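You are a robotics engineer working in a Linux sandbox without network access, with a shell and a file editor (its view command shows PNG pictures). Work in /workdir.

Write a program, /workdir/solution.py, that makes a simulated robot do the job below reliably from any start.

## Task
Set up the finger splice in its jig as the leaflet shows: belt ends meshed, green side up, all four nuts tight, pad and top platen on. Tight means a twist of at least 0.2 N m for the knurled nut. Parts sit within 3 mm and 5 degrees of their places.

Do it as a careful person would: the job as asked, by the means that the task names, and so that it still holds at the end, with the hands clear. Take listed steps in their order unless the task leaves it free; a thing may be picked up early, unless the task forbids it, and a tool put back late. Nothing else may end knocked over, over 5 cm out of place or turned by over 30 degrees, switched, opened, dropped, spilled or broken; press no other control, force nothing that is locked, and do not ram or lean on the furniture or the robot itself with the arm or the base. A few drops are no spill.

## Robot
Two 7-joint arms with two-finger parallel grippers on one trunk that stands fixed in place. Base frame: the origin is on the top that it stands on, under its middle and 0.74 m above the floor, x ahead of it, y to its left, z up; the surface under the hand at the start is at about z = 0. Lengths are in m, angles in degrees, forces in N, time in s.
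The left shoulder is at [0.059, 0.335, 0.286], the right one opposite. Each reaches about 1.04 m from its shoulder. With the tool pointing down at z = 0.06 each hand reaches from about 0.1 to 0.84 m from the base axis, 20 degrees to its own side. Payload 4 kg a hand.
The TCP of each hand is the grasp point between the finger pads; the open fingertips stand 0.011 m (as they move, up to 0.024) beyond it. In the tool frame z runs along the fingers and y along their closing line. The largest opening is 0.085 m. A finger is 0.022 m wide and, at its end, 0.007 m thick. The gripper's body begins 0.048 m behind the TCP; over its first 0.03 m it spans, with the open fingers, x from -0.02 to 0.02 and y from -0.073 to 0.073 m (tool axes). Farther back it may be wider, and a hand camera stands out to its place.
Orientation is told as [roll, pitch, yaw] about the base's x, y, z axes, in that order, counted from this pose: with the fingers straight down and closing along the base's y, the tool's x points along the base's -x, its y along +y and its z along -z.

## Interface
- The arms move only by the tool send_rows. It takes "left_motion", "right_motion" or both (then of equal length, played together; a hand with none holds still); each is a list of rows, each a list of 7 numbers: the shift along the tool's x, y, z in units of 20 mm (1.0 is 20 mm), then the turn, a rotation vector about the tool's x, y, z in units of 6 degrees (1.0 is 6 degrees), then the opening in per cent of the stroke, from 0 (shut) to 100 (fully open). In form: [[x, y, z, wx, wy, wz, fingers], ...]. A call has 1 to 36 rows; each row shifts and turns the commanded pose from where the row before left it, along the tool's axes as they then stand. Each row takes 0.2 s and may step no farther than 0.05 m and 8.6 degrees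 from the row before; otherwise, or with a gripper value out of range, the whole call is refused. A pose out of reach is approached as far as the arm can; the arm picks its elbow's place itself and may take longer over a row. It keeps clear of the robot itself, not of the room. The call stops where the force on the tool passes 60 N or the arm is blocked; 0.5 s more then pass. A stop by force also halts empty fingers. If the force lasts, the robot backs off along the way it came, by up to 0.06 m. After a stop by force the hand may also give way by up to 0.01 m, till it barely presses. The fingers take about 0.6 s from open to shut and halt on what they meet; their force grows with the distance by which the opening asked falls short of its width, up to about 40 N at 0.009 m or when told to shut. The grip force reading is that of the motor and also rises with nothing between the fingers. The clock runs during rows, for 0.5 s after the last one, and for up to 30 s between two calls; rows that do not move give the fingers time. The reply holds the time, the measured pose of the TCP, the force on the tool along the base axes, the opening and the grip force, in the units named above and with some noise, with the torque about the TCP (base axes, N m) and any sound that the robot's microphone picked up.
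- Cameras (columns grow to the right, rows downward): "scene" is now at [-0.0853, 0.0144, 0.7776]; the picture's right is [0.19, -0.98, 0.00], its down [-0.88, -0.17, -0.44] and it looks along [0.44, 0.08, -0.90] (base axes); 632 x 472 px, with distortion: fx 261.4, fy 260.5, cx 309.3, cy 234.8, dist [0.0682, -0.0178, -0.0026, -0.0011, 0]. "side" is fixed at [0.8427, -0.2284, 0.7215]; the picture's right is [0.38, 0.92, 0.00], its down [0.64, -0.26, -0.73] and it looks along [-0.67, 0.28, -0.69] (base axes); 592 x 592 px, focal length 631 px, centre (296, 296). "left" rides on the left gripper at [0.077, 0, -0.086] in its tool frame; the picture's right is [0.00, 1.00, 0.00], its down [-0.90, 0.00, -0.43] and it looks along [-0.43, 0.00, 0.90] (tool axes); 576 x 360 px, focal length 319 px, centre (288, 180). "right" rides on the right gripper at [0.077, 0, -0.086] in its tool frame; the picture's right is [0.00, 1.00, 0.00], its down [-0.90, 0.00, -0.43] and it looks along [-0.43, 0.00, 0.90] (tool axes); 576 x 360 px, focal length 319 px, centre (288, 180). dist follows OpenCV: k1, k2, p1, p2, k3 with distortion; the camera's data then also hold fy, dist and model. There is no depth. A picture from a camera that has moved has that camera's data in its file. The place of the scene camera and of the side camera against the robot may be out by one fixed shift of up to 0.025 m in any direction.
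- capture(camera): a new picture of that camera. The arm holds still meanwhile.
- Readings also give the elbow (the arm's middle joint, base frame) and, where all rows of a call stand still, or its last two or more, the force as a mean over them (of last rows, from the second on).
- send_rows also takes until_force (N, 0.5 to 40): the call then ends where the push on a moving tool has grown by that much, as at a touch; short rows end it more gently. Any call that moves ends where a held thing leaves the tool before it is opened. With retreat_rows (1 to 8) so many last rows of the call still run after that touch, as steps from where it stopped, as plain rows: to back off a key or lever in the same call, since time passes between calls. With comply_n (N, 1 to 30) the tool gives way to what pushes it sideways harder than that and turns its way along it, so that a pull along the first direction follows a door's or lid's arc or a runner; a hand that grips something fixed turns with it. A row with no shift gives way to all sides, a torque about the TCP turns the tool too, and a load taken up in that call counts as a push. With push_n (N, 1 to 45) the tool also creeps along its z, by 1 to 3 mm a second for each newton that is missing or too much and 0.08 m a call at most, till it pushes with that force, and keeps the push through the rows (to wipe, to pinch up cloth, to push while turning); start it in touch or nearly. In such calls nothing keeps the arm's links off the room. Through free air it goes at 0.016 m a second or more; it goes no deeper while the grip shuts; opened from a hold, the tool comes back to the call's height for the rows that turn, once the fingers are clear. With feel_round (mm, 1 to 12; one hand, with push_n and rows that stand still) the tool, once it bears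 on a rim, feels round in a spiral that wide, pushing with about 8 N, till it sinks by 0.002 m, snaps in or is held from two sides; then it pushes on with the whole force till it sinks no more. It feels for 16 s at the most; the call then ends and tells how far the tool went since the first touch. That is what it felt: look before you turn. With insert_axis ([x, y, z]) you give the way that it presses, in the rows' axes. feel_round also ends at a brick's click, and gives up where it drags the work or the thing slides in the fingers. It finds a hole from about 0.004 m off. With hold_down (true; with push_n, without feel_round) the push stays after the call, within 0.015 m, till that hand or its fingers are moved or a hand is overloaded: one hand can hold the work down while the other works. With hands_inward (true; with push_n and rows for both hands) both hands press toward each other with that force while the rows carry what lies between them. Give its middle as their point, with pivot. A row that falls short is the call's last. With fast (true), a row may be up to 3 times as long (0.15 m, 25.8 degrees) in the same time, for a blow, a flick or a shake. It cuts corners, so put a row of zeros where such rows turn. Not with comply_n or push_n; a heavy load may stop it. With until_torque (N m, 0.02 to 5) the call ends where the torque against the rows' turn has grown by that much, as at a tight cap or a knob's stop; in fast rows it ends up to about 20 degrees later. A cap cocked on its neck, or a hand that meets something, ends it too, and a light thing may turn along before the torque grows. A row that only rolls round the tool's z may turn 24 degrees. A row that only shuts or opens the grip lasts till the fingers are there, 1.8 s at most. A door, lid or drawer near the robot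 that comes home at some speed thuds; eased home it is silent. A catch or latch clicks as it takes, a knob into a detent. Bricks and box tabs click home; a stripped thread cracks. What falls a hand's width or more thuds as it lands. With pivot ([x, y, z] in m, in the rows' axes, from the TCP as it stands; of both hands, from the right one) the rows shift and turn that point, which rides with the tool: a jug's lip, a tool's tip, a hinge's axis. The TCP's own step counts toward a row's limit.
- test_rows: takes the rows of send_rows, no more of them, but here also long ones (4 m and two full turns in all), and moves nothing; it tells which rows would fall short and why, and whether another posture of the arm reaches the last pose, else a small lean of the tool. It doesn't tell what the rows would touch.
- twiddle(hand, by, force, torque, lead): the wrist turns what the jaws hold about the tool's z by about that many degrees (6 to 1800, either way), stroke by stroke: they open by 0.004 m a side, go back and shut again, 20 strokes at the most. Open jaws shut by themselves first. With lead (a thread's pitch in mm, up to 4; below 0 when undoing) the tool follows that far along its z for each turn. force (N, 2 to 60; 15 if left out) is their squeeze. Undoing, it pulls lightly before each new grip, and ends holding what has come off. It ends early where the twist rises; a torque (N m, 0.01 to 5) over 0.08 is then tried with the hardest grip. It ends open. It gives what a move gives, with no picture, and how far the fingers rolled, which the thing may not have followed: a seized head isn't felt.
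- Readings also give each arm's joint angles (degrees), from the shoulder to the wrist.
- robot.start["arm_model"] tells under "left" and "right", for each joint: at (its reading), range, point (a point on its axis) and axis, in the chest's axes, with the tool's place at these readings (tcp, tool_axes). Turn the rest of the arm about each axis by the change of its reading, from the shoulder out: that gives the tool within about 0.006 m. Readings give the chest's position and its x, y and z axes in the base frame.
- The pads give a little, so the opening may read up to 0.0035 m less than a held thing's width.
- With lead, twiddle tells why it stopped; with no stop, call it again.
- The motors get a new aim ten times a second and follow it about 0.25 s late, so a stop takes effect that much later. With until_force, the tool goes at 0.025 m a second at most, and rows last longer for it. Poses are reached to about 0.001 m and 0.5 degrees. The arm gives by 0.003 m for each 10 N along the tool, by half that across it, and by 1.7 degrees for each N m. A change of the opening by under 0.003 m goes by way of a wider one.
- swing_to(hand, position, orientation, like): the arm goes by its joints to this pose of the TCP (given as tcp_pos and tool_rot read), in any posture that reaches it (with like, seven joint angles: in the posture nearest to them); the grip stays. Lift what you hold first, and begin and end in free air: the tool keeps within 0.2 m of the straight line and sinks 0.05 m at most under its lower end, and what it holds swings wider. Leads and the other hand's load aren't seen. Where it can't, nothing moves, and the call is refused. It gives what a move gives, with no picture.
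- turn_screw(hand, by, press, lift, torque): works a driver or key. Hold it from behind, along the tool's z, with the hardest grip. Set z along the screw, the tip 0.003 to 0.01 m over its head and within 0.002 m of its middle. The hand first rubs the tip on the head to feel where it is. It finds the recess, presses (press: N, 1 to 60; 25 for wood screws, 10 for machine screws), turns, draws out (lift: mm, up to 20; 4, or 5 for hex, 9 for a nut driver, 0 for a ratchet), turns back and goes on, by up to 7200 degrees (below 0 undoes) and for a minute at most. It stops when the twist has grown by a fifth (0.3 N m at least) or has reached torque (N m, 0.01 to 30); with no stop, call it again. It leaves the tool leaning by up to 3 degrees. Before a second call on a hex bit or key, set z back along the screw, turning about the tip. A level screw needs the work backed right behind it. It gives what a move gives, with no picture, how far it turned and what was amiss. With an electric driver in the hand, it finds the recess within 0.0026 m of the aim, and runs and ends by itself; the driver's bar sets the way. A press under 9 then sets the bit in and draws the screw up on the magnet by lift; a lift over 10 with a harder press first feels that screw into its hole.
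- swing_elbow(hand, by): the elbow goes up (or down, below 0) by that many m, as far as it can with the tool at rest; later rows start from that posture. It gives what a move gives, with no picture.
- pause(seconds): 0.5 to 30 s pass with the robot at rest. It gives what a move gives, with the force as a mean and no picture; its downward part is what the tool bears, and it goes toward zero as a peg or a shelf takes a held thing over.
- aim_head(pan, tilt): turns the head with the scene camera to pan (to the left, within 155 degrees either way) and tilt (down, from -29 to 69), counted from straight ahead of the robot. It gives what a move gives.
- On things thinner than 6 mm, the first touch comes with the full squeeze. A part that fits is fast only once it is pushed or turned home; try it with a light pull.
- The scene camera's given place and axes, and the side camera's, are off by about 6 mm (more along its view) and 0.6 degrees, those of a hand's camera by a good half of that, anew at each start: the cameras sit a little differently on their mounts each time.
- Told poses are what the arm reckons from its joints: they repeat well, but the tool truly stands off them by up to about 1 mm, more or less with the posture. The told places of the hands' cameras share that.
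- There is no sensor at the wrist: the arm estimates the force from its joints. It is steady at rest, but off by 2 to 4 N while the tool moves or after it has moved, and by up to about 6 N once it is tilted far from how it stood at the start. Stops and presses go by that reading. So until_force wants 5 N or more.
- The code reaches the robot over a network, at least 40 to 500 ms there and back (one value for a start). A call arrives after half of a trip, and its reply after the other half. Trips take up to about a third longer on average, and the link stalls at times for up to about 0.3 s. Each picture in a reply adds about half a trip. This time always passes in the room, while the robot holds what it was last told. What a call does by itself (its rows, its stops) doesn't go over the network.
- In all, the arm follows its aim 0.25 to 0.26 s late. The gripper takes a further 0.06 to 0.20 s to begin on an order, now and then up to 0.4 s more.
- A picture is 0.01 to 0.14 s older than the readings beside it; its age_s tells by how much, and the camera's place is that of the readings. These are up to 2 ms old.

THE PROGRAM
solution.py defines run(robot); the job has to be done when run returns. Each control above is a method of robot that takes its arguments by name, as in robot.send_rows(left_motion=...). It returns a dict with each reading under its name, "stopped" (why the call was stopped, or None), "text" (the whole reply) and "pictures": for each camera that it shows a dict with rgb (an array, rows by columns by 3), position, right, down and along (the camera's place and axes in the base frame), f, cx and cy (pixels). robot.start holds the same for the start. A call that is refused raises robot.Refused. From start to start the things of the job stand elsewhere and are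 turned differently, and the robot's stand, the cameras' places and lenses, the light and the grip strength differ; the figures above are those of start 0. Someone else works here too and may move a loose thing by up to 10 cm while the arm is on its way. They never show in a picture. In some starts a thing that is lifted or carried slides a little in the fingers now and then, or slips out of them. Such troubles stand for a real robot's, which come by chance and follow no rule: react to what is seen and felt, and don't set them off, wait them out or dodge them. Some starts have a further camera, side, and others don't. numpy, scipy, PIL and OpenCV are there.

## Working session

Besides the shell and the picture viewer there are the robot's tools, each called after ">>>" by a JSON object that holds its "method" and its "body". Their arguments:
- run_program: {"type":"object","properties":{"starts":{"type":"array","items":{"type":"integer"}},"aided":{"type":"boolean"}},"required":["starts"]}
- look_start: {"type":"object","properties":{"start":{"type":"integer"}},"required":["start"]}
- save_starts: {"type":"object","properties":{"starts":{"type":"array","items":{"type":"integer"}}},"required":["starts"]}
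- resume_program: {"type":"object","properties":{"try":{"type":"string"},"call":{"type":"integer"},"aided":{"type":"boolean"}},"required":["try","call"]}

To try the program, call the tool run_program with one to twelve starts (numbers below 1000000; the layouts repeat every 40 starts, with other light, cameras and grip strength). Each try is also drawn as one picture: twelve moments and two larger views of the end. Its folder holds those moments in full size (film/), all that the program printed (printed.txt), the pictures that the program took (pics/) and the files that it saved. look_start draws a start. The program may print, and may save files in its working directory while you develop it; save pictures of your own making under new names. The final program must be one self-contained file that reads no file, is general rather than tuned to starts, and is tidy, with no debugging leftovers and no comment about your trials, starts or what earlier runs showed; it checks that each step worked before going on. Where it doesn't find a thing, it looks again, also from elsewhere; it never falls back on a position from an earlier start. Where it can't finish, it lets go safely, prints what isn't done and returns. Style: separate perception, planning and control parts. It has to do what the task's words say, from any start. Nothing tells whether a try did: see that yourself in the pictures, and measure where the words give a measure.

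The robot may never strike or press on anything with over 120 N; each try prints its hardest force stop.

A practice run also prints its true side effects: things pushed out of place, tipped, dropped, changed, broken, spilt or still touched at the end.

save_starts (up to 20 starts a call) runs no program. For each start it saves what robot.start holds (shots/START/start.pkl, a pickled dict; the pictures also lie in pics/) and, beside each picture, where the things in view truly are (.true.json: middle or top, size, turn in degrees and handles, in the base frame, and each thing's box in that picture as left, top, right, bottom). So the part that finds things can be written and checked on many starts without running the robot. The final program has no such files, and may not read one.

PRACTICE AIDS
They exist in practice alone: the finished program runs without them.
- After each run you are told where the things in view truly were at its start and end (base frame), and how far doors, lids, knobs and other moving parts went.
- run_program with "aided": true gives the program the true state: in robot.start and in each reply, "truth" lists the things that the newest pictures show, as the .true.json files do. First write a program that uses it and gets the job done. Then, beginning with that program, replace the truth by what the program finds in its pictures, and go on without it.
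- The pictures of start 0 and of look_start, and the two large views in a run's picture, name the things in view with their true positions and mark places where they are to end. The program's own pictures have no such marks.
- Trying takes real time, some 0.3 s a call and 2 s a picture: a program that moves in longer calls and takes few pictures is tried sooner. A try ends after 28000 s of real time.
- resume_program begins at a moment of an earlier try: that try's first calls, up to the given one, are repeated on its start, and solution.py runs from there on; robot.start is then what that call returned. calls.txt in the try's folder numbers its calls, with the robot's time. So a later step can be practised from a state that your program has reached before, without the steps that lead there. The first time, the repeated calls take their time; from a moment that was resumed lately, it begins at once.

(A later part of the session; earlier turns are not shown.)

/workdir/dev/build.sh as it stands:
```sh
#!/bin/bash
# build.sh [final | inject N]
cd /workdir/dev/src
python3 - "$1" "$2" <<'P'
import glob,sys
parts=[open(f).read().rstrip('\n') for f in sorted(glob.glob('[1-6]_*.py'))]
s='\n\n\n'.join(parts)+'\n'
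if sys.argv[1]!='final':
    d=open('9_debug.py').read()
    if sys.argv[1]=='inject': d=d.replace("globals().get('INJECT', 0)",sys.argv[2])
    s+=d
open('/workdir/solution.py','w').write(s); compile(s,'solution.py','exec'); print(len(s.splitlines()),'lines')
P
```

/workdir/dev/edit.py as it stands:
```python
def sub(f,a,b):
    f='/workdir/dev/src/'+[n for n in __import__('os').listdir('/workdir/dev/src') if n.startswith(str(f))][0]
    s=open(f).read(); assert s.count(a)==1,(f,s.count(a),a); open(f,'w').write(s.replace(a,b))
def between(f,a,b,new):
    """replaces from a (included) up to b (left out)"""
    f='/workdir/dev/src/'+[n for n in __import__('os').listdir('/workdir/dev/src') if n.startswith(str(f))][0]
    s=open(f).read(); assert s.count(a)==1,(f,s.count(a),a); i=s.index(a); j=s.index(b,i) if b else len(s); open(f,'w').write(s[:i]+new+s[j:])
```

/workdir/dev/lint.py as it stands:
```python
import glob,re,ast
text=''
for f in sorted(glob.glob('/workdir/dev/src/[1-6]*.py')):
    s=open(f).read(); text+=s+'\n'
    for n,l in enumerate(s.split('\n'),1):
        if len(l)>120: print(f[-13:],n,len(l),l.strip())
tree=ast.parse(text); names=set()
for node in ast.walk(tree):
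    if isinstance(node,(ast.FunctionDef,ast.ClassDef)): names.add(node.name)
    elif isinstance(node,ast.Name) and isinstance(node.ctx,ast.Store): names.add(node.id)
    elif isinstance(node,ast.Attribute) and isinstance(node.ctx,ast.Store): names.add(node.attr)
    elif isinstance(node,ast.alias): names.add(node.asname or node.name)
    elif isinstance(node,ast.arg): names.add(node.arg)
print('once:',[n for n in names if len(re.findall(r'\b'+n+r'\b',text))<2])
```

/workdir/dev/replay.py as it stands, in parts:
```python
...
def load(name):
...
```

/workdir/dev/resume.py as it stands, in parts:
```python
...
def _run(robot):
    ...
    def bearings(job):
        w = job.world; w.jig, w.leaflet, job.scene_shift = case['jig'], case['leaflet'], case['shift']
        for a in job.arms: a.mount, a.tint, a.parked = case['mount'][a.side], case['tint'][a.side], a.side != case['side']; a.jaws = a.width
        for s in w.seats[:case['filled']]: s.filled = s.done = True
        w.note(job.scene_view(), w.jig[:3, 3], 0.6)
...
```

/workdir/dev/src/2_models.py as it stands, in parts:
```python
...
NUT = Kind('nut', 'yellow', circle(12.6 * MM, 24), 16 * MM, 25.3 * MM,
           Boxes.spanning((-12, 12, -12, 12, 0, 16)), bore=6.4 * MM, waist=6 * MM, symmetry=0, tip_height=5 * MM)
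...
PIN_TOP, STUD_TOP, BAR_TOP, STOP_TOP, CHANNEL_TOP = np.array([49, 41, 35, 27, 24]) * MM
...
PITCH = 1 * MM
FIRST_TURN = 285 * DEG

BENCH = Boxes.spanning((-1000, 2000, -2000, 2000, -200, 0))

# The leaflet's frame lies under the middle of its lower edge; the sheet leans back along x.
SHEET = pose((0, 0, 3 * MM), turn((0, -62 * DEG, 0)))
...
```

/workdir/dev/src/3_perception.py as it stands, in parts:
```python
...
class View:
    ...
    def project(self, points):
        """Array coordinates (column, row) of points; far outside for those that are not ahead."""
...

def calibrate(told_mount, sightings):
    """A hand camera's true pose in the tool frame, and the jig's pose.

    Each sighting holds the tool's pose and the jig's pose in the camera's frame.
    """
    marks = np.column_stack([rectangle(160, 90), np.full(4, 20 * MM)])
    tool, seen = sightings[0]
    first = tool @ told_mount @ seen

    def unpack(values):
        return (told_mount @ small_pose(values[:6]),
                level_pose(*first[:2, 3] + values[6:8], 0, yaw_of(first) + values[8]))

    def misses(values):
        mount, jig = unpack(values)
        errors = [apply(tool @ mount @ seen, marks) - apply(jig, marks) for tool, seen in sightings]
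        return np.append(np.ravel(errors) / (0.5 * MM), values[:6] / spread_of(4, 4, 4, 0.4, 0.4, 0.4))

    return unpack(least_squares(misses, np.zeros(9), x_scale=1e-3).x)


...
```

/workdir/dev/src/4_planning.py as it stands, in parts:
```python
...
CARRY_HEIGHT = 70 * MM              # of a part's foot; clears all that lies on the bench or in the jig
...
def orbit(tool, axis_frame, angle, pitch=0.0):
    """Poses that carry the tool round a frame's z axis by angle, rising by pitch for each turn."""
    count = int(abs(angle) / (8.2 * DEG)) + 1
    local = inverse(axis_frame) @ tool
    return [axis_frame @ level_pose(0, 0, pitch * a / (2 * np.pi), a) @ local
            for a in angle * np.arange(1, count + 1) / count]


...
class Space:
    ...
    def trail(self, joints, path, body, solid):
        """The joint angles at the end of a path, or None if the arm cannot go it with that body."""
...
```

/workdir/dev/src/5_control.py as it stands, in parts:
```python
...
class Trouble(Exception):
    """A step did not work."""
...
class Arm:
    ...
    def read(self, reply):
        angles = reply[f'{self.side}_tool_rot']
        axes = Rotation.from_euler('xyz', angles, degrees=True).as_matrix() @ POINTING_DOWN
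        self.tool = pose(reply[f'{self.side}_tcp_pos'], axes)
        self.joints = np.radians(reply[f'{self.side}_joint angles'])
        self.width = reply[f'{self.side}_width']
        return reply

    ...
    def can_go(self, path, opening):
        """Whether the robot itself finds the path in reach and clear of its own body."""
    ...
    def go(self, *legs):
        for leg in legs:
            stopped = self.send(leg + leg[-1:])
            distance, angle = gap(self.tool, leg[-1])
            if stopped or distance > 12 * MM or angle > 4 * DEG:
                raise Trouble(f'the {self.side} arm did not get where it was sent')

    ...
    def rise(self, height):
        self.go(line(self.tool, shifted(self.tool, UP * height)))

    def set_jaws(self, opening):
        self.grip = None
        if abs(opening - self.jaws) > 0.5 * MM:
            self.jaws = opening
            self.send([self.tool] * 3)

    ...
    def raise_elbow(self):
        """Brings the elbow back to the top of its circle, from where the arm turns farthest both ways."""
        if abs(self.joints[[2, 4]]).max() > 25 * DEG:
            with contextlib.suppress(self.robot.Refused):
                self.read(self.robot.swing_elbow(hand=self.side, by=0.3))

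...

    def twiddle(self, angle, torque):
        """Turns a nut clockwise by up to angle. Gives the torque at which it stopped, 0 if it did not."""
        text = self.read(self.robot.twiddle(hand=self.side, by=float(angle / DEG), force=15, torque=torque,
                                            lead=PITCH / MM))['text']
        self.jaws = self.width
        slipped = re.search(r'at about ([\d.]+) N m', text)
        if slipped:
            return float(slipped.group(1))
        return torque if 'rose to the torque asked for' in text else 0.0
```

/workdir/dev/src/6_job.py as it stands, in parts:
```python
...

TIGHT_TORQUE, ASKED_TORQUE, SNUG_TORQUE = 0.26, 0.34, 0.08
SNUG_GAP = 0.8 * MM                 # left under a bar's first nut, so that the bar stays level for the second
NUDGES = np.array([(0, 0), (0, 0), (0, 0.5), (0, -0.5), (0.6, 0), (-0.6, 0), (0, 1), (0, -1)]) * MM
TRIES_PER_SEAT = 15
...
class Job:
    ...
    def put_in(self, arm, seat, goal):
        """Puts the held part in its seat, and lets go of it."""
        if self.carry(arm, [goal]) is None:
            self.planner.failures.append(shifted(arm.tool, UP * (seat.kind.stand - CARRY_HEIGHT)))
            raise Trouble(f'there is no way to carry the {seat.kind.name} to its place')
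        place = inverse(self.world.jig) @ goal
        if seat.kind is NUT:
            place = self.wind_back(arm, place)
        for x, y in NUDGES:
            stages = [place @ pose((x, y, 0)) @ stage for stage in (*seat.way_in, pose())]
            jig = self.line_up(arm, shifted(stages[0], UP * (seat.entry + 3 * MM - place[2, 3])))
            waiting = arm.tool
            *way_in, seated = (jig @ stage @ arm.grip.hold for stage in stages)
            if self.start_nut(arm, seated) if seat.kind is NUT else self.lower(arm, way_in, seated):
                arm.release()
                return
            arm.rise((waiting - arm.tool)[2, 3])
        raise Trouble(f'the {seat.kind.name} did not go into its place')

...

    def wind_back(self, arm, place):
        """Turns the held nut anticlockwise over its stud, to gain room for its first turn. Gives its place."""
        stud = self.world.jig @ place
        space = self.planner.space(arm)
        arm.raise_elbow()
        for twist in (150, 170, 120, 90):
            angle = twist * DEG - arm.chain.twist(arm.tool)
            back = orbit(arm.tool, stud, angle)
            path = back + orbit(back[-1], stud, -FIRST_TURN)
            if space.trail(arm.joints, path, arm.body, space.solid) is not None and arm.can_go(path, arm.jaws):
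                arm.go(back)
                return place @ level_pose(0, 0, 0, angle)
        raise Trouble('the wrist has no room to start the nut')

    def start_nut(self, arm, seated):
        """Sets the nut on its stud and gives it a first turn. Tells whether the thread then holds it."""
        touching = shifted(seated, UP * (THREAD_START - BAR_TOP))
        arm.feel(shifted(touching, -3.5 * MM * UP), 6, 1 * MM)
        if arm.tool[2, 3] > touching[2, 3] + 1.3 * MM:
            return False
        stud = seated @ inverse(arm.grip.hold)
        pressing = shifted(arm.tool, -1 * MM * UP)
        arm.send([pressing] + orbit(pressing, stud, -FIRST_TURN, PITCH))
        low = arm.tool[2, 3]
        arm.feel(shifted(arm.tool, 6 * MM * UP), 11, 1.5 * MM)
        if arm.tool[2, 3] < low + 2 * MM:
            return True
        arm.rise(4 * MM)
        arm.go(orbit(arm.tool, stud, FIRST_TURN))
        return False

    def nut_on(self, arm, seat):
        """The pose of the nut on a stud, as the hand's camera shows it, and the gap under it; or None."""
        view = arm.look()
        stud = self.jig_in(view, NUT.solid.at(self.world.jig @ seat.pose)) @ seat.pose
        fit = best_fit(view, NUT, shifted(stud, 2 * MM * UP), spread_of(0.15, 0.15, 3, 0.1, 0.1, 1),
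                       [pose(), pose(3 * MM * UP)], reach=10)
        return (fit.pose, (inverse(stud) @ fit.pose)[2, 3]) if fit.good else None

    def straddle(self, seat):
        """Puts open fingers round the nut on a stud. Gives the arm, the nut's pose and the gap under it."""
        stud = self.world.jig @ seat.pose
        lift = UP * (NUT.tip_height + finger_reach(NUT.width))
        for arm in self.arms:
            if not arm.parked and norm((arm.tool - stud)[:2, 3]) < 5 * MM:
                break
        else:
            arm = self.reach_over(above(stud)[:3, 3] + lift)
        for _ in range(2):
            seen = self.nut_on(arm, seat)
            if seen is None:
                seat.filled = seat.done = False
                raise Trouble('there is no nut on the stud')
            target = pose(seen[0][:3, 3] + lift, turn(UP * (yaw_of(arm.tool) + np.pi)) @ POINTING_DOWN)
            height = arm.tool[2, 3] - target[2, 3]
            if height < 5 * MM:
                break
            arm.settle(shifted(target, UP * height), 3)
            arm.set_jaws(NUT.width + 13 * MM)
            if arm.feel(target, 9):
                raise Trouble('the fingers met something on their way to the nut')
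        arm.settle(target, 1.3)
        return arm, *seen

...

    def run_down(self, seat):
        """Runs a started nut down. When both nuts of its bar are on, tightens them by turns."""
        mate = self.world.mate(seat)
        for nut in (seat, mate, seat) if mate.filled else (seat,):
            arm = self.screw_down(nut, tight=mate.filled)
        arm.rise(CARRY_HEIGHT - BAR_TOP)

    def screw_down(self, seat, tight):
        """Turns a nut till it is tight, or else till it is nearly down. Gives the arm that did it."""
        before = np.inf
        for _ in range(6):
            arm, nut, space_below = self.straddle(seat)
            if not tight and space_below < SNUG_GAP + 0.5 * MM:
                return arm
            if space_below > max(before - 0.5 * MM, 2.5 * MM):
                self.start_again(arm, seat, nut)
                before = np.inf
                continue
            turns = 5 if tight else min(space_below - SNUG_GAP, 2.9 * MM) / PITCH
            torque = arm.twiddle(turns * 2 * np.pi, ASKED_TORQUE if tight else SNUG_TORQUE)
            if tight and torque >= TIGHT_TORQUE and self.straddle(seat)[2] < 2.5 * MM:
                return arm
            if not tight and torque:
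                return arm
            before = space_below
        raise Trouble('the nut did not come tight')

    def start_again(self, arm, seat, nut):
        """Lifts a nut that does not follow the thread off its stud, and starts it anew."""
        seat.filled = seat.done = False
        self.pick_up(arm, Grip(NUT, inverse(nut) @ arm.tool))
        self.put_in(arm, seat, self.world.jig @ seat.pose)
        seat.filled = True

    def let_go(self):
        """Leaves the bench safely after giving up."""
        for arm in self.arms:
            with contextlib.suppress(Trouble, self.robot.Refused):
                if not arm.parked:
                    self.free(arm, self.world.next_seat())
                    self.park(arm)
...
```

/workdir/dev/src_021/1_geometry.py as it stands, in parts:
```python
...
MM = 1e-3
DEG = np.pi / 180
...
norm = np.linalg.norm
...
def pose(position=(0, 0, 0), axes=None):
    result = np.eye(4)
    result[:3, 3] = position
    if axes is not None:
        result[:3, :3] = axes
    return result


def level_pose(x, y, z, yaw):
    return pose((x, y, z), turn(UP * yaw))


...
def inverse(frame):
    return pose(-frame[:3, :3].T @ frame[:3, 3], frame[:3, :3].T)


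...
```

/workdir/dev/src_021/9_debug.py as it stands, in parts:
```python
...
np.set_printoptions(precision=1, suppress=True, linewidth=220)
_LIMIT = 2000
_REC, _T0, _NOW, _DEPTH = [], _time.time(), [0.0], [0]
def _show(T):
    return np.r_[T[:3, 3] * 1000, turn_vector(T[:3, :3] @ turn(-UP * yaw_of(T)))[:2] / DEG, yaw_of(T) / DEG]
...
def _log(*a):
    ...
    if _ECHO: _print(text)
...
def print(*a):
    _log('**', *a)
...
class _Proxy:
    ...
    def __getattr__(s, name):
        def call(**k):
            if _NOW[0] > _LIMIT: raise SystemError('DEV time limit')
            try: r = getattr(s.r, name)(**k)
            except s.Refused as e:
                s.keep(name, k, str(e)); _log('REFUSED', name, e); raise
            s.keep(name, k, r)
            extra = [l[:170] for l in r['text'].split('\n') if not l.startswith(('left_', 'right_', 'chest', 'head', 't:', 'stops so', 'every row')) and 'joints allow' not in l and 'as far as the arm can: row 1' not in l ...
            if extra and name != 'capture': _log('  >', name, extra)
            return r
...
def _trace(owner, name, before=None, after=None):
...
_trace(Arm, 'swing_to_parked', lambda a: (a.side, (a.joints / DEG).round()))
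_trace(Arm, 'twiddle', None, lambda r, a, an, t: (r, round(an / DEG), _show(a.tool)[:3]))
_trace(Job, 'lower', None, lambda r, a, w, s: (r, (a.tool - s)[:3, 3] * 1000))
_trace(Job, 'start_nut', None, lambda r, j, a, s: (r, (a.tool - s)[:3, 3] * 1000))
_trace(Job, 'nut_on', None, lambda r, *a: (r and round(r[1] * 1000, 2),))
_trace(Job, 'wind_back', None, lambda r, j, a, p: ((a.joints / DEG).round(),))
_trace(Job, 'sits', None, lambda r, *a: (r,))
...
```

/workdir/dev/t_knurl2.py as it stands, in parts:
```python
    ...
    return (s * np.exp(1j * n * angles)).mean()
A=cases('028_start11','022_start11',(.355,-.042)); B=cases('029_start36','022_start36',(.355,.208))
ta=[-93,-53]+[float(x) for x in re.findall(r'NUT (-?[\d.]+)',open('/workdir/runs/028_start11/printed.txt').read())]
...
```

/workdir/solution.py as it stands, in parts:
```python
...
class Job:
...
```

```bash
cd /workdir/dev; cp -r src src_022; python3 - <<'E'
from edit import *
sub(2,'''FIRST_TURN = 285 * DEG
''','''FIRST_TURN = 285 * DEG
KNURL_TOOTH = 15 * DEG
NUT_FRICTION = 9 * MM               # the twist at which the fingers slip on a nut, for each newton of grip
NUT_STIFFNESS = 0.01 / DEG          # by how much a seated nut's twist grows as it turns
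''')
sub(3,'''def calibrate(told_mount''','''def knurl_angle(view, nut):
    """How a nut is turned, up to whole teeth, from the notches in the rim of its top."""
    angles = np.arange(0, 360, 1.5) * DEG

    def ring(radius):
        points = np.column_stack([radius * np.cos(angles), radius * np.sin(angles), 0 * angles + NUT.height])
        pixels = view.project(nut[:3, 3] + points)[None].astype(np.float32)
        return cv2.remap(view.rgb, pixels, None, cv2.INTER_LINEAR)[0].astype(float)

    face = np.mean([ring(radius * MM) for radius in (10, 10.5, 11)], 0)
    notches = sum(np.tanh(norm(ring(radius * MM) - face, axis=1) / 80) for radius in np.linspace(11.7, 13.1, 8))
    teeth = 2 * np.pi / KNURL_TOOTH
    return np.angle(notches @ np.exp(1j * teeth * angles)) / teeth


def calibrate(told_mount''')
sub(5,'''        self.width = reply[f'{self.side}_width']
''','''        self.width, self.grip_force = reply[f'{self.side}_width'], reply[f'{self.side}_grip_force']
''')
between(5,'    def twiddle(self',None,'''    def twiddle(self, angle):
        """Runs a nut clockwise by up to angle with a light grip; tells whether it met resistance."""
        reply = self.robot.twiddle(hand=self.side, by=float(angle / DEG), force=15, torque=0.08, lead=PITCH / MM)
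        self.jaws = self.read(reply)[f'{self.side}_width']
        return 'stopped:' in reply['text']

    def wrench(self, nut, angle):
        """Gives a nut one stroke clockwise with the hardest grip, and goes back open. Gives the grip's force."""
        self.set_jaws(0.0)
        force = self.grip_force
        if abs(self.width - NUT.width) > 2 * MM:
            raise Trouble('the fingers did not shut on the nut')
        self.go(orbit(self.tool, nut, -angle, PITCH))
        self.set_jaws(NUT.width + 13 * MM)
        self.go(orbit(self.tool, nut, angle))
        return force
''')
sub(6,'''TIGHT_TORQUE, ASKED_TORQUE, SNUG_TORQUE = 0.26, 0.34, 0.08
''','''TIGHT_TWIST, AMPLE_TWIST = 0.2, 0.28
STROKE = 8.6 * KNURL_TOOTH          # not whole teeth, so that the knurl shows whether the nut has followed
''')
sub(6,'''            place = self.wind_back(arm, place)
''','''            place = place @ level_pose(0, 0, 0, self.wind_back(arm, goal, FIRST_TURN))
''')
between(6,'    def wind_back(self','    def start_nut','''    def wind_back(self, arm, stud, stroke):
        """Turns the hand round a stud to gain room for a clockwise stroke. Gives the angle that it went."""
        space = self.planner.space(arm)
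        arm.raise_elbow()
        for bias in (8, 28, -22, -52):
            angle = stroke / 2 + bias * DEG - arm.chain.twist(arm.tool)
            back = orbit(arm.tool, stud, angle)
            path = back + orbit(back[-1], stud, -stroke)
            if space.trail(arm.joints, path, arm.body, space.solid) is not None and arm.can_go(path, arm.jaws):
                arm.go(back)
                return angle
        raise Trouble('the wrist has no room to turn the nut')

''')
sub(6,'''"""The pose of the nut on a stud, as the hand's camera shows it, and the gap under it; or None."""''','''"""The nut on a stud as the hand's camera shows it: its pose, the gap under it, its knurl's angle; or None."""''')
sub(6,'''return (fit.pose, (inverse(stud) @ fit.pose)[2, 3]) if fit.good else None''','''return (fit.pose, (inverse(stud) @ fit.pose)[2, 3], knurl_angle(view, fit.pose)) if fit.good else None''')
sub(6,'''Gives the arm, the nut's pose and the gap under it."""''','''Gives the arm, and what it sees of the nut."""''')
between(6,'    def run_down(self','    def start_again','''    def run_down(self, seat):
        """Runs a started nut down. When both nuts of its bar are down, tightens them."""
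        arm, mate = self.screw_down(seat), self.world.mate(seat)
        for nut in (seat, mate) if mate.filled else ():
            arm = self.tighten(nut)
        arm.rise(CARRY_HEIGHT - BAR_TOP)

    def screw_down(self, seat):
        """Turns a nut till it is nearly down. Gives the arm that did it."""
        before, resisted = np.inf, False
        for _ in range(6):
            arm, nut, space_below, _ = self.straddle(seat)
            if space_below < (SEATED_GAP if resisted else SNUG_GAP + 0.5 * MM):
                return arm
            if space_below > max(before - 0.5 * MM, SEATED_GAP):
                self.start_again(arm, seat, nut)
                before, resisted = np.inf, False
            else:
                before, resisted = space_below, arm.twiddle(min(space_below - SNUG_GAP, 2.9 * MM) / PITCH * 2 * np.pi)
        raise Trouble('the nut did not run down')

    def tighten(self, seat):
        """Gives a nut strokes with the hardest grip till its knurl shows that the fingers slip. Gives the arm.

        A stroke that slips still takes the nut on a little, so a weak grip goes on till these gains are ample.
        """
        arm, nut, _, knurl = self.straddle(seat)
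        self.wind_back(arm, nut, STROKE)
        gains = []
        for _ in range(24):
            force, before = arm.wrench(nut, STROKE), knurl
            arm, nut, space_below, knurl = self.straddle(seat)
            gain = (before - knurl + KNURL_TOOTH / 2) % KNURL_TOOTH - KNURL_TOOTH / 2
            gains = gains + [gain] if -0.15 < gain / KNURL_TOOTH < 0.35 else []
            twist = NUT_FRICTION * force + NUT_STIFFNESS * sum(gains[1:]) if len(gains) > 1 else 0.0
            if twist > AMPLE_TWIST:
                break
        if twist < TIGHT_TWIST or space_below > SEATED_GAP:
            raise Trouble('the nut did not come tight')
        return arm

''')
sub(6,'''NUDGES = np''','''SEATED_GAP = 2.5 * MM               # the most that a picture shows under a nut that is down
NUDGES = np''')
sub(9,"""_trace(Arm, 'twiddle', None, lambda r, a, an, t: (r, round(an / DEG), _show(a.tool)[:3]))""","""_trace(Arm, 'twiddle', None, lambda r, a, an: (r, round(an / DEG), _show(a.tool)[:3]))
_trace(Job, 'tighten', lambda j, s: (s.pose[:2, 3] * 1000,))
_trace(Arm, 'wrench', None, lambda r, a, *x: (r, (a.joints / DEG).round()))""")
sub(9,"(r and round(r[1] * 1000, 2),)","(r and (round(float(r[1]) * 1000, 2), round(float(r[2] / DEG), 1)),)")
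sub(9,"lambda r, j, a, p: ((a.joints","lambda r, j, a, *p: ((a.joints")
sub(9,"_LIMIT = 2000","_LIMIT = 3500")
E
grep -n "\bre\.\|^import\|^from" src/[1-6]*.py; python3 - < lint.py
```

```text
src/1_geometry.py:7:import collections
src/1_geometry.py:8:import contextlib
src/1_geometry.py:9:import itertools
src/1_geometry.py:10:import re
src/1_geometry.py:11:from dataclasses import dataclass, replace
src/1_geometry.py:12:from functools import cached_property, lru_cache
src/1_geometry.py:14:import cv2
src/1_geometry.py:15:import numpy as np
src/1_geometry.py:16:from scipy.ndimage import gaussian_filter1d, map_coordinates
src/1_geometry.py:17:from scipy.optimize import least_squares
src/1_geometry.py:18:from scipy.spatial.transform import Rotation
once: ['re', '__add__']
```

```bash
cd /workdir/dev; python3 - <<'E'
from edit import *
import replay
rec=replay.load('022_start11'); print({r['stopped'] for n,k,r in rec if n=='twiddle'})
rec=replay.load('022_start39'); print({r['stopped'] for n,k,r in rec if n=='twiddle'})
sub(1,'import re\n','')
sub(9,"""            extra = [l""","""            if name == 'capture' and 'truth' in r: _log('TRUE', [(t['yaw'], t['foot_top_z'][0]) for t in r['truth'] if 'nut' in t['name'] and .04 < t['centre'][2] < .05], [t['tilt'] for t in r['truth'] if 'bar' in t['name'] and t['centre'][2] > .02])
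            extra = [l""")
E
sed -e 's/if first: first.pop(); raise Trouble(.RESUMED.)/pass/' -e '/def no_run_down/,/Job.run_down = no_run_down/d' -e "s/for s in w.seats\[:case\['filled'\]\]: s.filled = s.done = True/&\n        w.seats[case['filled']].filled = True/" resume.py > resume2.py
./build.sh; python3 - 022_start11:231:6:7 022_start36:258:6:7 < resume2.py
cat >> /workdir/solution.py <<'E'
_ECHO = False
_rd = Job.run_down
def _rd2(job, seat):
    _rd(job, seat); _log('AGAIN')
    arm = job.tighten(seat)
    if arm.wrench(job.world.jig @ seat.pose, STROKE) > 40:
        for i in range(22):
            arm, nut, _, k = job.straddle(seat); arm.wrench(nut, STROKE)
    arm.rise(0.035)
Job.run_down = _rd2
E
```

```text
{None, 'it turns too hard, or the strokes slip, at about 0.25 N m', 'it turns too hard, or the strokes slip, at about 0.26 N m', 'it turns too hard, or the strokes slip, at about 0.28 N m', 'it turns too hard, or the strokes slip, at about 0.27 N m', 'the twist at the wrist rose to the torque asked for', 'it turns too hard, or the strokes slip, at about 0.24 N m'}
{None, 'the twist at the wrist rose to the torque asked for', 'the grip shut on nothing'}
2376 linesTraceback (most recent call last):
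  File "<stdin>", line 10, in <module>
KeyError: 'right_tcp_pos'
```

>>> {"method": "resume_program", "body": {"try": "022_start36", "call": 258, "aided": true}}

```text
start 36: the program ran to its end; ended at 561 s after 0 calls; force stops 0; side effects: none; picture: runs/034_start36/film.png
truly, at the start (base frame, m): lower platen middle [0.154, 0.023, 0.005], turned -85.0 degrees; fingered belt end middle [0.268, 0.42, 0.017], turned -90.0 degrees; fingered belt end middle [0.342, 0.42, 0.017], turned -90.0 degrees; clamp bar middle [0.195, 0.561, 0.005], turned 124.0 degrees; clamp bar middle [0.206, -0.136, 0.005], turned -34.0 degrees; silicone pad middle [0.39, -0.18, 0.015], turned -90.0 degrees; top platen middle [0.185, -0.335, 0.019], turned 68.0 degrees; knurled nut middle [0.195, 0.22, 0.008], turned 153.0 degrees; knurled nut middle [0.205, 0.428, 0.008], turned -19.0 degrees; knurled nut middle [0.445, -0.248, 0.008], turned -83.0 degrees; knurled nut middle [0.128, -0.207, 0.008], turned -121.0 degrees; leaflet middle [0.566, 0.106, 0.133], turned -82.0 degrees
truly, at the end (base frame, m): lower platen middle [0.32, 0.13, 0.015], turned -90.0 degrees; fingered belt end middle [0.32, 0.07, 0.023], turned 90.0 degrees; fingered belt end middle [0.32, 0.191, 0.023], turned -90.0 degrees; clamp bar middle [0.321, 0.051, 0.03], turned 90.0 degrees; clamp bar middle [0.321, 0.207, 0.03], turned 90.0 degrees; silicone pad middle [0.39, -0.18, 0.015], turned -90.0 degrees; top platen middle [0.185, -0.335, 0.019], turned 68.0 degrees; knurled nut middle [0.355, 0.208, 0.044], turned -17.0 degrees; knurled nut middle [0.205, 0.428, 0.008], turned -19.0 degrees; knurled nut middle [0.285, 0.208, 0.043], turned -158.0 degrees; knurled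 nut middle [0.128, -0.207, 0.008], turned -121.0 degrees; leaflet middle [0.566, 0.106, 0.133], turned -82.0 degrees
0 Traceback (most recent call last):
  File "solution.py", line 2337, in run
    try: _run(_Proxy(robot))
         ~~~~^^^^^^^^^^^^^^^
  File "solution.py", line 2251, in run
    job = Job(robot)
  File "solution.py", line 1730, in __init__
    self.arms = [Arm(robot, side) for side in ('left', 'right')]
                 ~~~^^^^^^^^^^^^^
  File "solution.py", line 1581, in __init__
    self.mount = inverse(self.tool) @ told_camera(start['pictures'][side])
                                                  ~~~~~~~~~~~~~~~~~^^^^^^
KeyError: 'left'
```

```bash
cd /workdir/dev; python3 - <<'E'
from edit import *
sub(5,'''        self.jaws = self.read(reply)[f'{self.side}_width']
        return 'stopped:' in reply['text']
''','''        self.read(reply)
        self.jaws = self.width
        return bool(reply['stopped'])
''')
E
./build.sh; python3 - 022_start11:230:6:7 022_start36:257:6:7 < resume2.py
cat > tail_t.py <<'E'
_rd = Job.run_down
def _rd2(job, seat):
    _rd(job, seat); _log('AGAIN')
    arm = job.tighten(seat)
    if arm.wrench(job.world.jig @ seat.pose, STROKE) > 40:
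        for i in range(22):
            arm, nut, _, k = job.straddle(seat); arm.wrench(nut, STROKE)
    arm.rise(0.035)
Job.run_down = _rd2
E
cat tail_t.py >> /workdir/solution.py; tail -32 /workdir/solution.py | cut -c1-150
```

```text
2377 lines
022_start11:230:6:7 right twiddle 473.1
022_start36:257:6:7 right twiddle 560.7
    Job.run_down = _no_run_down

import base64 as _b64
_CASES = _pickle.loads(_b64.b64decode('gASVlygAAAAAAAB9lCiMEzAyMl9zdGFydDExOjIzMDo2OjeUfZQojAVzdGFydJR9lCiMB3N0b3BwZWSUTowBdJRHAAAAAAAAAACMDGxlZnRfdGN
_run0 = _run
def _run(robot):
    name, case = min(_CASES.items(), key=lambda c: norm(np.subtract(c[1]['at'], robot.start[c[1]['side'] + '_tcp_pos'])))
    _log('RESUME', name)
    robot.start = {**case['start'], **{k: v for k, v in robot.start.items() if k != 'pictures'}}
    def bearings(job):
        w = job.world; w.jig, w.leaflet, job.scene_shift = case['jig'], case['leaflet'], case['shift']
        for a in job.arms: a.mount, a.tint, a.parked = case['mount'][a.side], case['tint'][a.side], a.side != case['side']; a.jaws = a.width
        for s in w.seats[:case['filled']]: s.filled = s.done = True
        w.seats[case['filled']].filled = True
        w.note(job.scene_view(), w.jig[:3, 3], 0.6)
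    Job.get_bearings = bearings
    work, first = Job.work_on, [1]
    def work_on(job, seat):
        pass
        if job.world.seats.index(seat) >= case['upto']: print('DEV done'); job.world.seats = []; return
        work(job, seat)
    Job.work_on = work_on
    _run0(robot)
_rd = Job.run_down
def _rd2(job, seat):
    _rd(job, seat); _log('AGAIN')
    arm = job.tighten(seat)
    if arm.wrench(job.world.jig @ seat.pose, STROKE) > 40:
        for i in range(22):
            arm, nut, _, k = job.straddle(seat); arm.wrench(nut, STROKE)
    arm.rise(0.035)
Job.run_down = _rd2
```

>>> {"method": "resume_program", "body": {"try": "022_start36", "call": 258, "aided": true}}

```text
start 36: the program ran to its end; ended at 1023 s after 207 calls; force stops 0; side effects: none; picture: runs/035_start36/film.png
truly, at the start (base frame, m): lower platen middle [0.154, 0.023, 0.005], turned -85.0 degrees; fingered belt end middle [0.268, 0.42, 0.017], turned -90.0 degrees; fingered belt end middle [0.342, 0.42, 0.017], turned -90.0 degrees; clamp bar middle [0.195, 0.561, 0.005], turned 124.0 degrees; clamp bar middle [0.206, -0.136, 0.005], turned -34.0 degrees; silicone pad middle [0.39, -0.18, 0.015], turned -90.0 degrees; top platen middle [0.185, -0.335, 0.019], turned 68.0 degrees; knurled nut middle [0.195, 0.22, 0.008], turned 153.0 degrees; knurled nut middle [0.205, 0.428, 0.008], turned -19.0 degrees; knurled nut middle [0.445, -0.248, 0.008], turned -83.0 degrees; knurled nut middle [0.128, -0.207, 0.008], turned -121.0 degrees; leaflet middle [0.566, 0.106, 0.133], turned -82.0 degrees
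truly, at the end (base frame, m): lower platen middle [0.32, 0.13, 0.015], turned -90.0 degrees; fingered belt end middle [0.32, 0.07, 0.023], turned 90.0 degrees; fingered belt end middle [0.32, 0.191, 0.022], turned -90.0 degrees; clamp bar middle [0.321, 0.051, 0.03], turned 90.0 degrees; clamp bar middle [0.321, 0.208, 0.03], turned 90.0 degrees; silicone pad middle [0.39, -0.18, 0.015], turned -90.0 degrees; top platen middle [0.185, -0.335, 0.019], turned 68.0 degrees; knurled nut middle [0.355, 0.208, 0.043], turned -92.0 degrees; knurled nut middle [0.205, 0.428, 0.008], turned -19.0 degrees; knurled nut middle [0.285, 0.208, 0.043], turned 125.0 degrees; knurled nut middle [0.128, -0.207, 0.008], turned -121.0 degrees
205 DEV done
207 The splice is set up.
```

>>> {"method": "resume_program", "body": {"try": "022_start11", "call": 231, "aided": true}}

```text
start 11: the program ran to its end; ended at 1221 s after 369 calls; force stops 0; side effects: none; picture: runs/036_start11/film.png
truly, at the start (base frame, m): lower platen middle [0.496, -0.585, 0.005], turned -133.0 degrees; fingered belt end middle [0.268, 0.17, 0.017], turned -90.0 degrees; fingered belt end middle [0.342, 0.17, 0.017], turned -90.0 degrees; clamp bar middle [0.441, 0.236, 0.005], turned 129.0 degrees; clamp bar middle [0.314, -0.531, 0.005], turned -123.0 degrees; silicone pad middle [0.39, -0.43, 0.015], turned -90.0 degrees; top platen middle [0.135, -0.126, 0.019], turned -91.0 degrees; knurled nut middle [0.441, 0.093, 0.008], turned 2.0 degrees; knurled nut middle [0.207, 0.073, 0.008], turned 140.0 degrees; knurled nut middle [0.218, -0.5, 0.008], turned -142.0 degrees; knurled nut middle [0.197, -0.326, 0.008], turned -32.0 degrees; leaflet middle [0.617, -0.222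, 0.133], turned -79.0 degrees
truly, at the end (base frame, m): lower platen middle [0.32, -0.12, 0.015], turned -90.0 degrees; fingered belt end middle [0.32, -0.059, 0.022], turned -90.0 degrees; fingered belt end middle [0.32, -0.18, 0.023], turned 90.0 degrees; clamp bar middle [0.32, -0.198, 0.03], turned 90.0 degrees; clamp bar middle [0.32, -0.042, 0.03], turned -90.0 degrees; silicone pad middle [0.39, -0.43, 0.015], turned -90.0 degrees; top platen middle [0.135, -0.126, 0.019], turned -91.0 degrees; knurled nut middle [0.285, -0.042, 0.043], turned 154.0 degrees; knurled nut middle [0.355, -0.042, 0.043], turned -126.0 degrees; knurled nut middle [0.197, -0.326, 0.008], turned -32.0 degrees
366 DEV done
369 The splice is set up.
```

```bash
cd /workdir/dev; cat > lt.sh <<'E'
#!/bin/bash
# one line per look while tightening
grep 'TRUE\|nut_on\|wrench\|tighten\|AGAIN\|twiddle\|  > \|\*\*' /workdir/runs/$1/log.txt | sed 's/  */ /g' | awk '/TRUE/{t=$0; sub(/.*TRUE/,"",t); next} /wrench/{w=$5; next} /nut_on/{print $2, $5,$6, "F" w, t; w=""; next} {print}' | tr -d '(),' | cut -c1-120
E
chmod +x lt.sh; ./lt.sh 035_start36 | paste - - ; echo; ./lt.sh 036_start11 | paste - - -
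```

```text
561 1.82 -2.0 F  [-17.0 0.036 -158.0 0.035] [0 0]	 3 606 > twiddle ['fingers rolled: 368.0' 'strokes: 4']
 3 606 twiddle = False 368 [355. 207.8 65.5]	606 0.6 5.5 F  [-25.0 0.035 -158.0 0.035] [0 0]
 4 606 tighten [ 78. -35.]	606 0.59 5.4 F  [-25.0 0.035 -158.0 0.035] [0 0]
622 0.66 7.0 F42.9  [-82.0 0.035 -158.0 0.035] [0 0]	636 0.6 6.3 F43.1  [-83.0 0.035 -158.0 0.035] [0 0]
 20 638 tighten [78. 35.]	641 0.85 6.0 F  [-83.0 0.035 -158.0 0.035] [0 0]
645 0.91 6.6 F  [-83.0 0.035 -158.0 0.035] [0 0]	660 0.54 4.8 F42.6  [-83.0 0.035 126.0 0.035] [0 0]
674 0.61 3.8 F43.5  [-83.0 0.035 125.0 0.035] [0 0]	 44 677 AGAIN
 44 677 tighten [ 78. -35.]	678 0.76 6.0 F  [-83.0 0.035 125.0 0.035] [0 0]
681 0.63 6.3 F  [-83.0 0.035 125.0 0.035] [0 0]	694 0.66 5.7 F42.4  [-84.0 0.035 125.0 0.035] [0 0]
706 0.63 5.2 F42.9  [-84.0 0.035 125.0 0.035] [0 0]	719 0.65 5.1 F42.8  [-85.0 0.035 125.0 0.035] [0 0]
735 0.67 4.8 F42.9  [-85.0 0.035 125.0 0.035] [0 0]	748 0.63 4.3 F43.1  [-85.0 0.035 125.0 0.035] [0 0]
760 0.62 3.5 F42.6  [-86.0 0.035 125.0 0.035] [0 0]	775 0.71 3.3 F43.1  [-86.0 0.035 125.0 0.035] [0 0]
790 0.68 3.0 F43.0  [-87.0 0.035 125.0 0.035] [0 0]	802 0.69 2.7 F42.6  [-87.0 0.035 125.0 0.035] [0 0]
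817 0.68 1.9 F43.0  [-87.0 0.035 125.0 0.035] [0 0]	832 0.7 1.9 F42.7  [-88.0 0.035 125.0 0.035] [0 0]
848 0.65 1.2 F43.0  [-88.0 0.035 125.0 0.035] [0 0]	861 0.7 1.0 F43.0  [-88.0 0.035 125.0 0.035] [0 0]
874 0.67 0.7 F42.8  [-89.0 0.035 125.0 0.035] [0 0]	887 0.69 0.1 F43.2  [-89.0 0.035 125.0 0.035] [0 0]
899 0.69 0.1 F42.7  [-90.0 0.035 125.0 0.035] [0 0]	913 0.66 -0.3 F43.3  [-90.0 0.035 125.0 0.035] [0 0]
927 0.7 -0.9 F42.4  [-90.0 0.035 125.0 0.035] [0 0]	940 0.68 -1.1 F42.5  [-91.0 0.035 125.0 0.035] [0 0]
952 0.67 -1.4 F42.4  [-91.0 0.035 125.0 0.035] [0 0]	966 0.65 -1.8 F42.9  [-91.0 0.035 125.0 0.035] [0 0]
979 0.66 -2.3 F41.9  [-92.0 0.035 125.0 0.035] [0 0]	991 0.61 -2.1 F42.4  [-92.0 0.035 125.0 0.035] [0 0]
1003 0.68 -2.4 F43.0  [-92.0 0.035 125.0 0.035] [0 0]	205 1016 ** DEV done
207 1023 ** The splice is set up.	

473 1.63 -2.4 F  [-136.0 0.035 -93.0 0.036] [0 0]	 4 506 > twiddle ['fingers rolled: 301.0' 'strokes: 3']	 4 506 twiddle = False 301 [355.4 -41.5 64.7]
506 0.94 -3.0 F  [-136.0 0.035 -33.0 0.035] [0 0]	 6 507 tighten [ 78. -35.]	507 0.96 -3.2 F  [-136.0 0.035 -33.0 0.035] [0 0]
526 0.55 5.3 F21.5  [-136.0 0.035 -115.0 0.035] [0 0]	538 0.53 4.4 F21.9  [-136.0 0.035 -115.0 0.035] [0 0]	549 0.57 3.7 F22.3  [-136.0 0.035 -116.0 0.035] [0 0]
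564 0.52 2.9 F22.0  [-136.0 0.035 -117.0 0.035] [0 0]	576 0.54 2.1 F21.5  [-136.0 0.035 -118.0 0.035] [0 0]	589 0.54 1.4 F22.1  [-136.0 0.035 -118.0 0.035] [0 0]
601 0.55 0.7 F21.3  [-136.0 0.035 -119.0 0.035] [0 0]	614 0.54 0.2 F21.1  [-136.0 0.035 -120.0 0.035] [0 0]	628 0.52 -0.3 F22.0  [-136.0 0.035 -120.0 0.035] [0 0]
644 0.55 -0.5 F21.5  [-136.0 0.035 -121.0 0.035] [0 0]	655 0.56 -1.5 F21.4  [-136.0 0.035 -121.0 0.035] [0 0]	667 0.5 -2.3 F22.1  [-136.0 0.035 -122.0 0.035] [0 0]
679 0.5 -2.5 F21.8  [-136.0 0.035 -122.0 0.035] [0 0]	690 0.49 -2.8 F22.1  [-136.0 0.035 -123.0 0.035] [0 0]	703 0.54 -3.9 F22.0  [-136.0 0.035 -123.0 0.035] [0 0]
102 704 tighten [78. 35.]	706 0.15 -0.9 F  [-136.0 0.035 -123.0 0.035] [0 0]	709 0.44 -0.7 F  [-136.0 0.035 -123.0 0.035] [0 0]
724 0.38 -2.5 F21.6  [163.0 0.035 -123.0 0.035] [0 0]	736 0.36 -3.8 F21.7  [162.0 0.035 -123.0 0.035] [0 0]	748 0.36 -4.3 F22.2  [161.0 0.035 -123.0 0.035] [0 0]
760 0.26 -4.8 F21.9  [160.0 0.035 -123.0 0.035] [0 0]	772 0.36 -5.7 F22.2  [160.0 0.035 -123.0 0.035] [0 0]	785 0.41 -6.3 F22.4  [159.0 0.035 -123.0 0.035] [0 0]
797 0.32 -6.7 F21.7  [158.0 0.035 -123.0 0.035] [0 0]	809 0.39 7.2 F21.8  [158.0 0.035 -123.0 0.035] [0 0]	821 0.42 7.4 F21.7  [157.0 0.035 -123.0 0.035] [0 0]
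834 0.41 6.2 F21.6  [156.0 0.035 -123.0 0.035] [0 0]	846 0.42 5.6 F21.4  [156.0 0.035 -123.0 0.035] [0 0]	858 0.35 5.2 F21.6  [155.0 0.035 -123.0 0.035] [0 0]
871 0.29 4.8 F21.3  [155.0 0.035 -123.0 0.035] [0 0]	882 0.32 4.5 F21.8  [154.0 0.035 -123.0 0.035] [0 0]	894 0.29 3.6 F21.7  [154.0 0.035 -123.0 0.035] [0 0]
204 898 AGAIN	204 898 tighten [ 78. -35.]	899 0.35 -3.2 F  [154.0 0.035 -123.0 0.035] [0 0]
902 0.41 -2.7 F  [154.0 0.035 -123.0 0.035] [0 0]	917 0.54 -3.6 F21.6  [154.0 0.035 -123.0 0.035] [0 0]	930 0.44 -3.6 F21.3  [154.0 0.035 -124.0 0.035] [0 0]
941 0.5 -3.9 F22.0  [154.0 0.035 -124.0 0.035] [0 0]	955 0.52 -4.1 F21.8  [154.0 0.035 -124.0 0.035] [0 0]	966 0.52 -4.4 F21.5  [154.0 0.035 -124.0 0.035] [0 0]
978 0.52 -4.0 F21.5  [154.0 0.035 -124.0 0.035] [0 0]	991 0.5 -4.4 F21.5  [154.0 0.035 -124.0 0.035] [0 0]	1002 0.44 -4.6 F22.5  [154.0 0.035 -124.0 0.035] [0 0]
1016 0.53 -4.4 F21.5  [154.0 0.035 -124.0 0.035] [0 0]	1029 0.57 -4.1 F21.4  [154.0 0.035 -124.0 0.035] [0 0]	1041 0.5 -4.4 F21.5  [154.0 0.035 -125.0 0.035] [0 0]
1054 0.48 -4.5 F21.8  [154.0 0.035 -125.0 0.035] [0 0]	1068 0.55 -4.7 F21.5  [154.0 0.035 -125.0 0.035] [0 0]	1079 0.48 -5.0 F22.6  [154.0 0.035 -125.0 0.035] [0 0]
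1091 0.52 -4.9 F22.0  [154.0 0.035 -125.0 0.035] [0 0]	1104 0.52 -5.0 F22.2  [154.0 0.035 -125.0 0.035] [0 0]	1117 0.46 -5.5 F22.1  [154.0 0.035 -125.0 0.035] [0 0]
1129 0.47 -5.2 F21.9  [154.0 0.035 -125.0 0.035] [0 0]	1141 0.53 -5.4 F21.7  [154.0 0.035 -125.0 0.035] [0 0]	1153 0.51 -5.6 F21.9  [154.0 0.035 -125.0 0.035] [0 0]
1164 0.49 -5.2 F21.0  [154.0 0.035 -126.0 0.035] [0 0]	1175 0.48 -5.4 F22.0  [154.0 0.035 -126.0 0.035] [0 0]	1187 0.5 -5.9 F21.5  [154.0 0.035 -126.0 0.035] [0 0]
1199 0.55 -5.7 F21.7  [154.0 0.035 -126.0 0.035] [0 0]	366 1214 ** DEV done	369 1220 ** The splice is set up.
```

```bash
cd /workdir/dev; python3 - <<'E'
from edit import *
sub(6,'''TIGHT_TWIST, AMPLE_TWIST = 0.2, 0.28
''','''AMPLE_TWIST = 0.26                  # the 0.2 N m of a tight nut, and a margin
''')
between(6,'''        gains = []
        for _ in range(24)''','    def start_again','''        gains = []                  # of the latest strokes, all of which slipped
        for _ in range(20):
            force, before = arm.wrench(nut, STROKE), knurl
            arm, nut, space_below, knurl = self.straddle(seat)
            gain = (before - knurl + KNURL_TOOTH / 2) % KNURL_TOOTH - KNURL_TOOTH / 2
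            gains = gains + [gain] if -0.15 < gain / KNURL_TOOTH < 0.35 else []
            if len(gains) > 1 and NUT_FRICTION * force + NUT_STIFFNESS * sum(gains[1:]) > AMPLE_TWIST:
                break
        if len(gains) < 2 or space_below > SEATED_GAP:
            raise Trouble('the nut did not come tight')
        return arm

''')
E
awk '$1>=195 && $1<=300' /workdir/runs/022_start15/log.txt | grep -v 'note =\|feel = F\|recover$' | sed 's/legs.*//; s/  */ /g; s/array//' | cut -c1-150 | head -90
```

```text
195 365 > twiddle ['fingers rolled: 810.0', 'strokes: 6']
195 365 twiddle = 0.0 1044 [284.5 107.2 66.6]
196 365 fit_jig = [-0.4 -0.2 0.1 -0.1 0.1 0. ] 0.94 83
196 365 best_fit = [ 0. 0. -0.4 -0. -0. 0. ] 0.94 45
196 365 nut_on = 1.63
199 398 > twiddle ['fingers rolled: 298.0', 'strokes: 3']
199 398 twiddle = 0.0 298 [284.1 108.3 65.7]
200 398 fit_jig = [-0.4 -0. 0. -0.2 0.2 -0.1] 0.96 45
200 398 best_fit = [-0.1 0. -0.9 -0. -0. 0. ] 0.81 39
200 398 nut_on = 1.11
201 400 work_on ===== nut real 550
203 402 plan_for = left seat [466. 452. 0. 0. 0. 0.] lean 0 play 0.007 at [ 0. 0. 29.] 
207 413 plan_for = left seat [453.3 437.5 -0. 0. -0. -0. ] lean 0 play 0.007 at [ 0. 0. 29.] 
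210 418 exact = (([-0.3, -0.2, 0. , 0. , -0. , -0. ]), 0)
211 420 shut = True 0.0256
214 423 fit_held = [ 0.7 0.8 0. -0. -0.2 0. ] 1.0 40
218 429 wind_back = [ 58. 28. 29. 119. -21. 38. -128.]
219 429 fit_held = [ 0. 0. 0. 0. -0.1 -0. ] 1.0 40
219 429 fit_jig = [ 0.2 0.1 -0.7 0. -0. 0.1] 0.95 98
221 432 fit_held = [ 0.1 0. 0. 0. -0.3 -0. ] 1.0 39
221 432 fit_jig = [ 0. 0. -0.6 0.1 -0. 0.1] 0.93 88
224 436 feel = True [-0.2 0.5 5.2]
224 436 start_nut = False [-0.2 0.5 6.2]
226 437 fit_held = [ 0.3 0.3 -0. 0. -0.3 -0. ] 0.92 36
226 437 fit_jig = [ 0. 0.4 -0.3 0.1 -0. -0. ] 0.94 88
229 442 feel = True [-0.3 0.2 5.1]
229 442 start_nut = False [-0.3 0.2 6.1]
231 443 fit_held = [ 0.2 0.2 0. 0. -0.2 -0. ] 0.85 33
231 443 fit_jig = [ 0. -0. -0.6 0. -0. 0.1] 0.96 89
232 445 feel = True [-0.2 0. 5.2]
232 445 start_nut = False [-0.2 0. 6.2]
234 446 fit_held = [ 0. 0. -0. 0. -0.2 -0. ] 0.85 33
234 446 fit_jig = [-0.3 0.3 -0.5 0. -0. 0.1] 0.95 87
236 449 feel = True [-0.1 0.1 5.7]
236 449 start_nut = False [-0.1 0.1 6.7]
238 450 fit_held = [ 0.4 0.3 0. 0. -0.1 -0. ] 0.8 32
238 450 fit_jig = [ 0.2 0.4 -0.7 0.1 -0.1 0.1] 0.93 88
239 453 feel = True [-0.1 -0.6 5.9]
239 453 start_nut = False [-0.1 -0.6 6.9]
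241 454 fit_held = [ 0. 0. 0. 0. -0.1 -0. ] 0.8 32
241 454 fit_jig = [ 0. 0.5 -0.6 0.1 -0.1 0.1] 0.95 90
245 459 feel = True [ 0.6 -0. 5.6]
245 459 start_nut = False [ 0.6 -0. 6.6]
247 460 fit_held = [ 0.8 0.9 -0. 0. -0.1 -0. ] 0.82 31
247 460 fit_jig = [ 0. 0.2 -0.6 0. -0.1 0.1] 0.94 89
248 462 feel = True [0.6 0.1 5.7]
248 462 start_nut = False [0.6 0.1 6.7]
250 464 fit_held = [ 0. 0. -0. 0. -0.2 -0. ] 0.87 33
250 464 fit_jig = [ 0.2 0.1 -0.3 0.1 -0.1 0.1] 0.94 88
252 467 feel = True [-0.6 0.2 5.5]
252 467 start_nut = False [-0.6 0.2 6.5]
253 468 ** Trying again: the nut did not go into its place.
258 474 fit_held = [ 0.9 0.4 -2.9 0.3 -2.1 -0. ] 0.95 37
260 479 feel = True [ 0.2 0.2 13.1]
264 483 work_on ===== nut real 677
265 483 plan_for = left seat [409.6 209.6 -0. 0. -0. -0. ] lean 0 play 0.007 at [ 0. 0. 29.] 
268 486 plan_for = left seat [409.3 209.7 -0. -0. -0. 0. ] lean 0 play 0.007 at [ 0. 0. 29.] 
271 492 exact = (([-0.2, 0.1, 0. , -0. , -0. , 0. ]), 0)
274 496 shut = True 0.0252
277 499 fit_held = [-0.2 0.1 0. 0. -0.5 -0. ] 0.97 37
281 504 wind_back = [ 59. 28. 30. 120. -22. 37. -128.]
282 504 fit_held = [ 1.1 0. -0.1 0. -0.2 -0. ] 0.92 35
282 504 fit_jig = [ 0.1 0.1 -0.7 -0. -0. 0.1] 0.94 84
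285 508 fit_held = [ 0.1 0. -0. 0. -0.5 -0. ] 0.97 37
285 508 fit_jig = [-0.2 0.3 -0.4 0. -0. 0. ] 0.95 88
286 510 feel = True [-0.2 0.8 5.2]
286 510 start_nut = False [-0.2 0.8 6.2]
288 511 fit_held = [ 0.4 -0. -0. 0. -0.4 -0. ] 0.89 34
288 511 fit_jig = [ 0. 0.2 -0.3 -0. -0.1 -0. ] 0.95 91
292 516 feel = True [0.3 0.1 6.2]
292 516 start_nut = False [0.3 0.1 7.2]
294 517 fit_held = [ 1.8 -0. -0.8 -0. -7.7 0. ] 0.92 35
294 517 fit_jig = [ 0.3 0. -0.5 -0. -0. 0.1] 0.94 91
298 521 fit_held = [ 0.2 0. -0. -0. -0.5 0. ] 1.0 38
298 521 fit_jig = [ 0.2 0.3 -0.5 -0. -0. 0.1] 0.94 87
299 523 feel = True [-0. 0.3 4.9]
299 523 start_nut = False [-0. 0.3 5.9]
```

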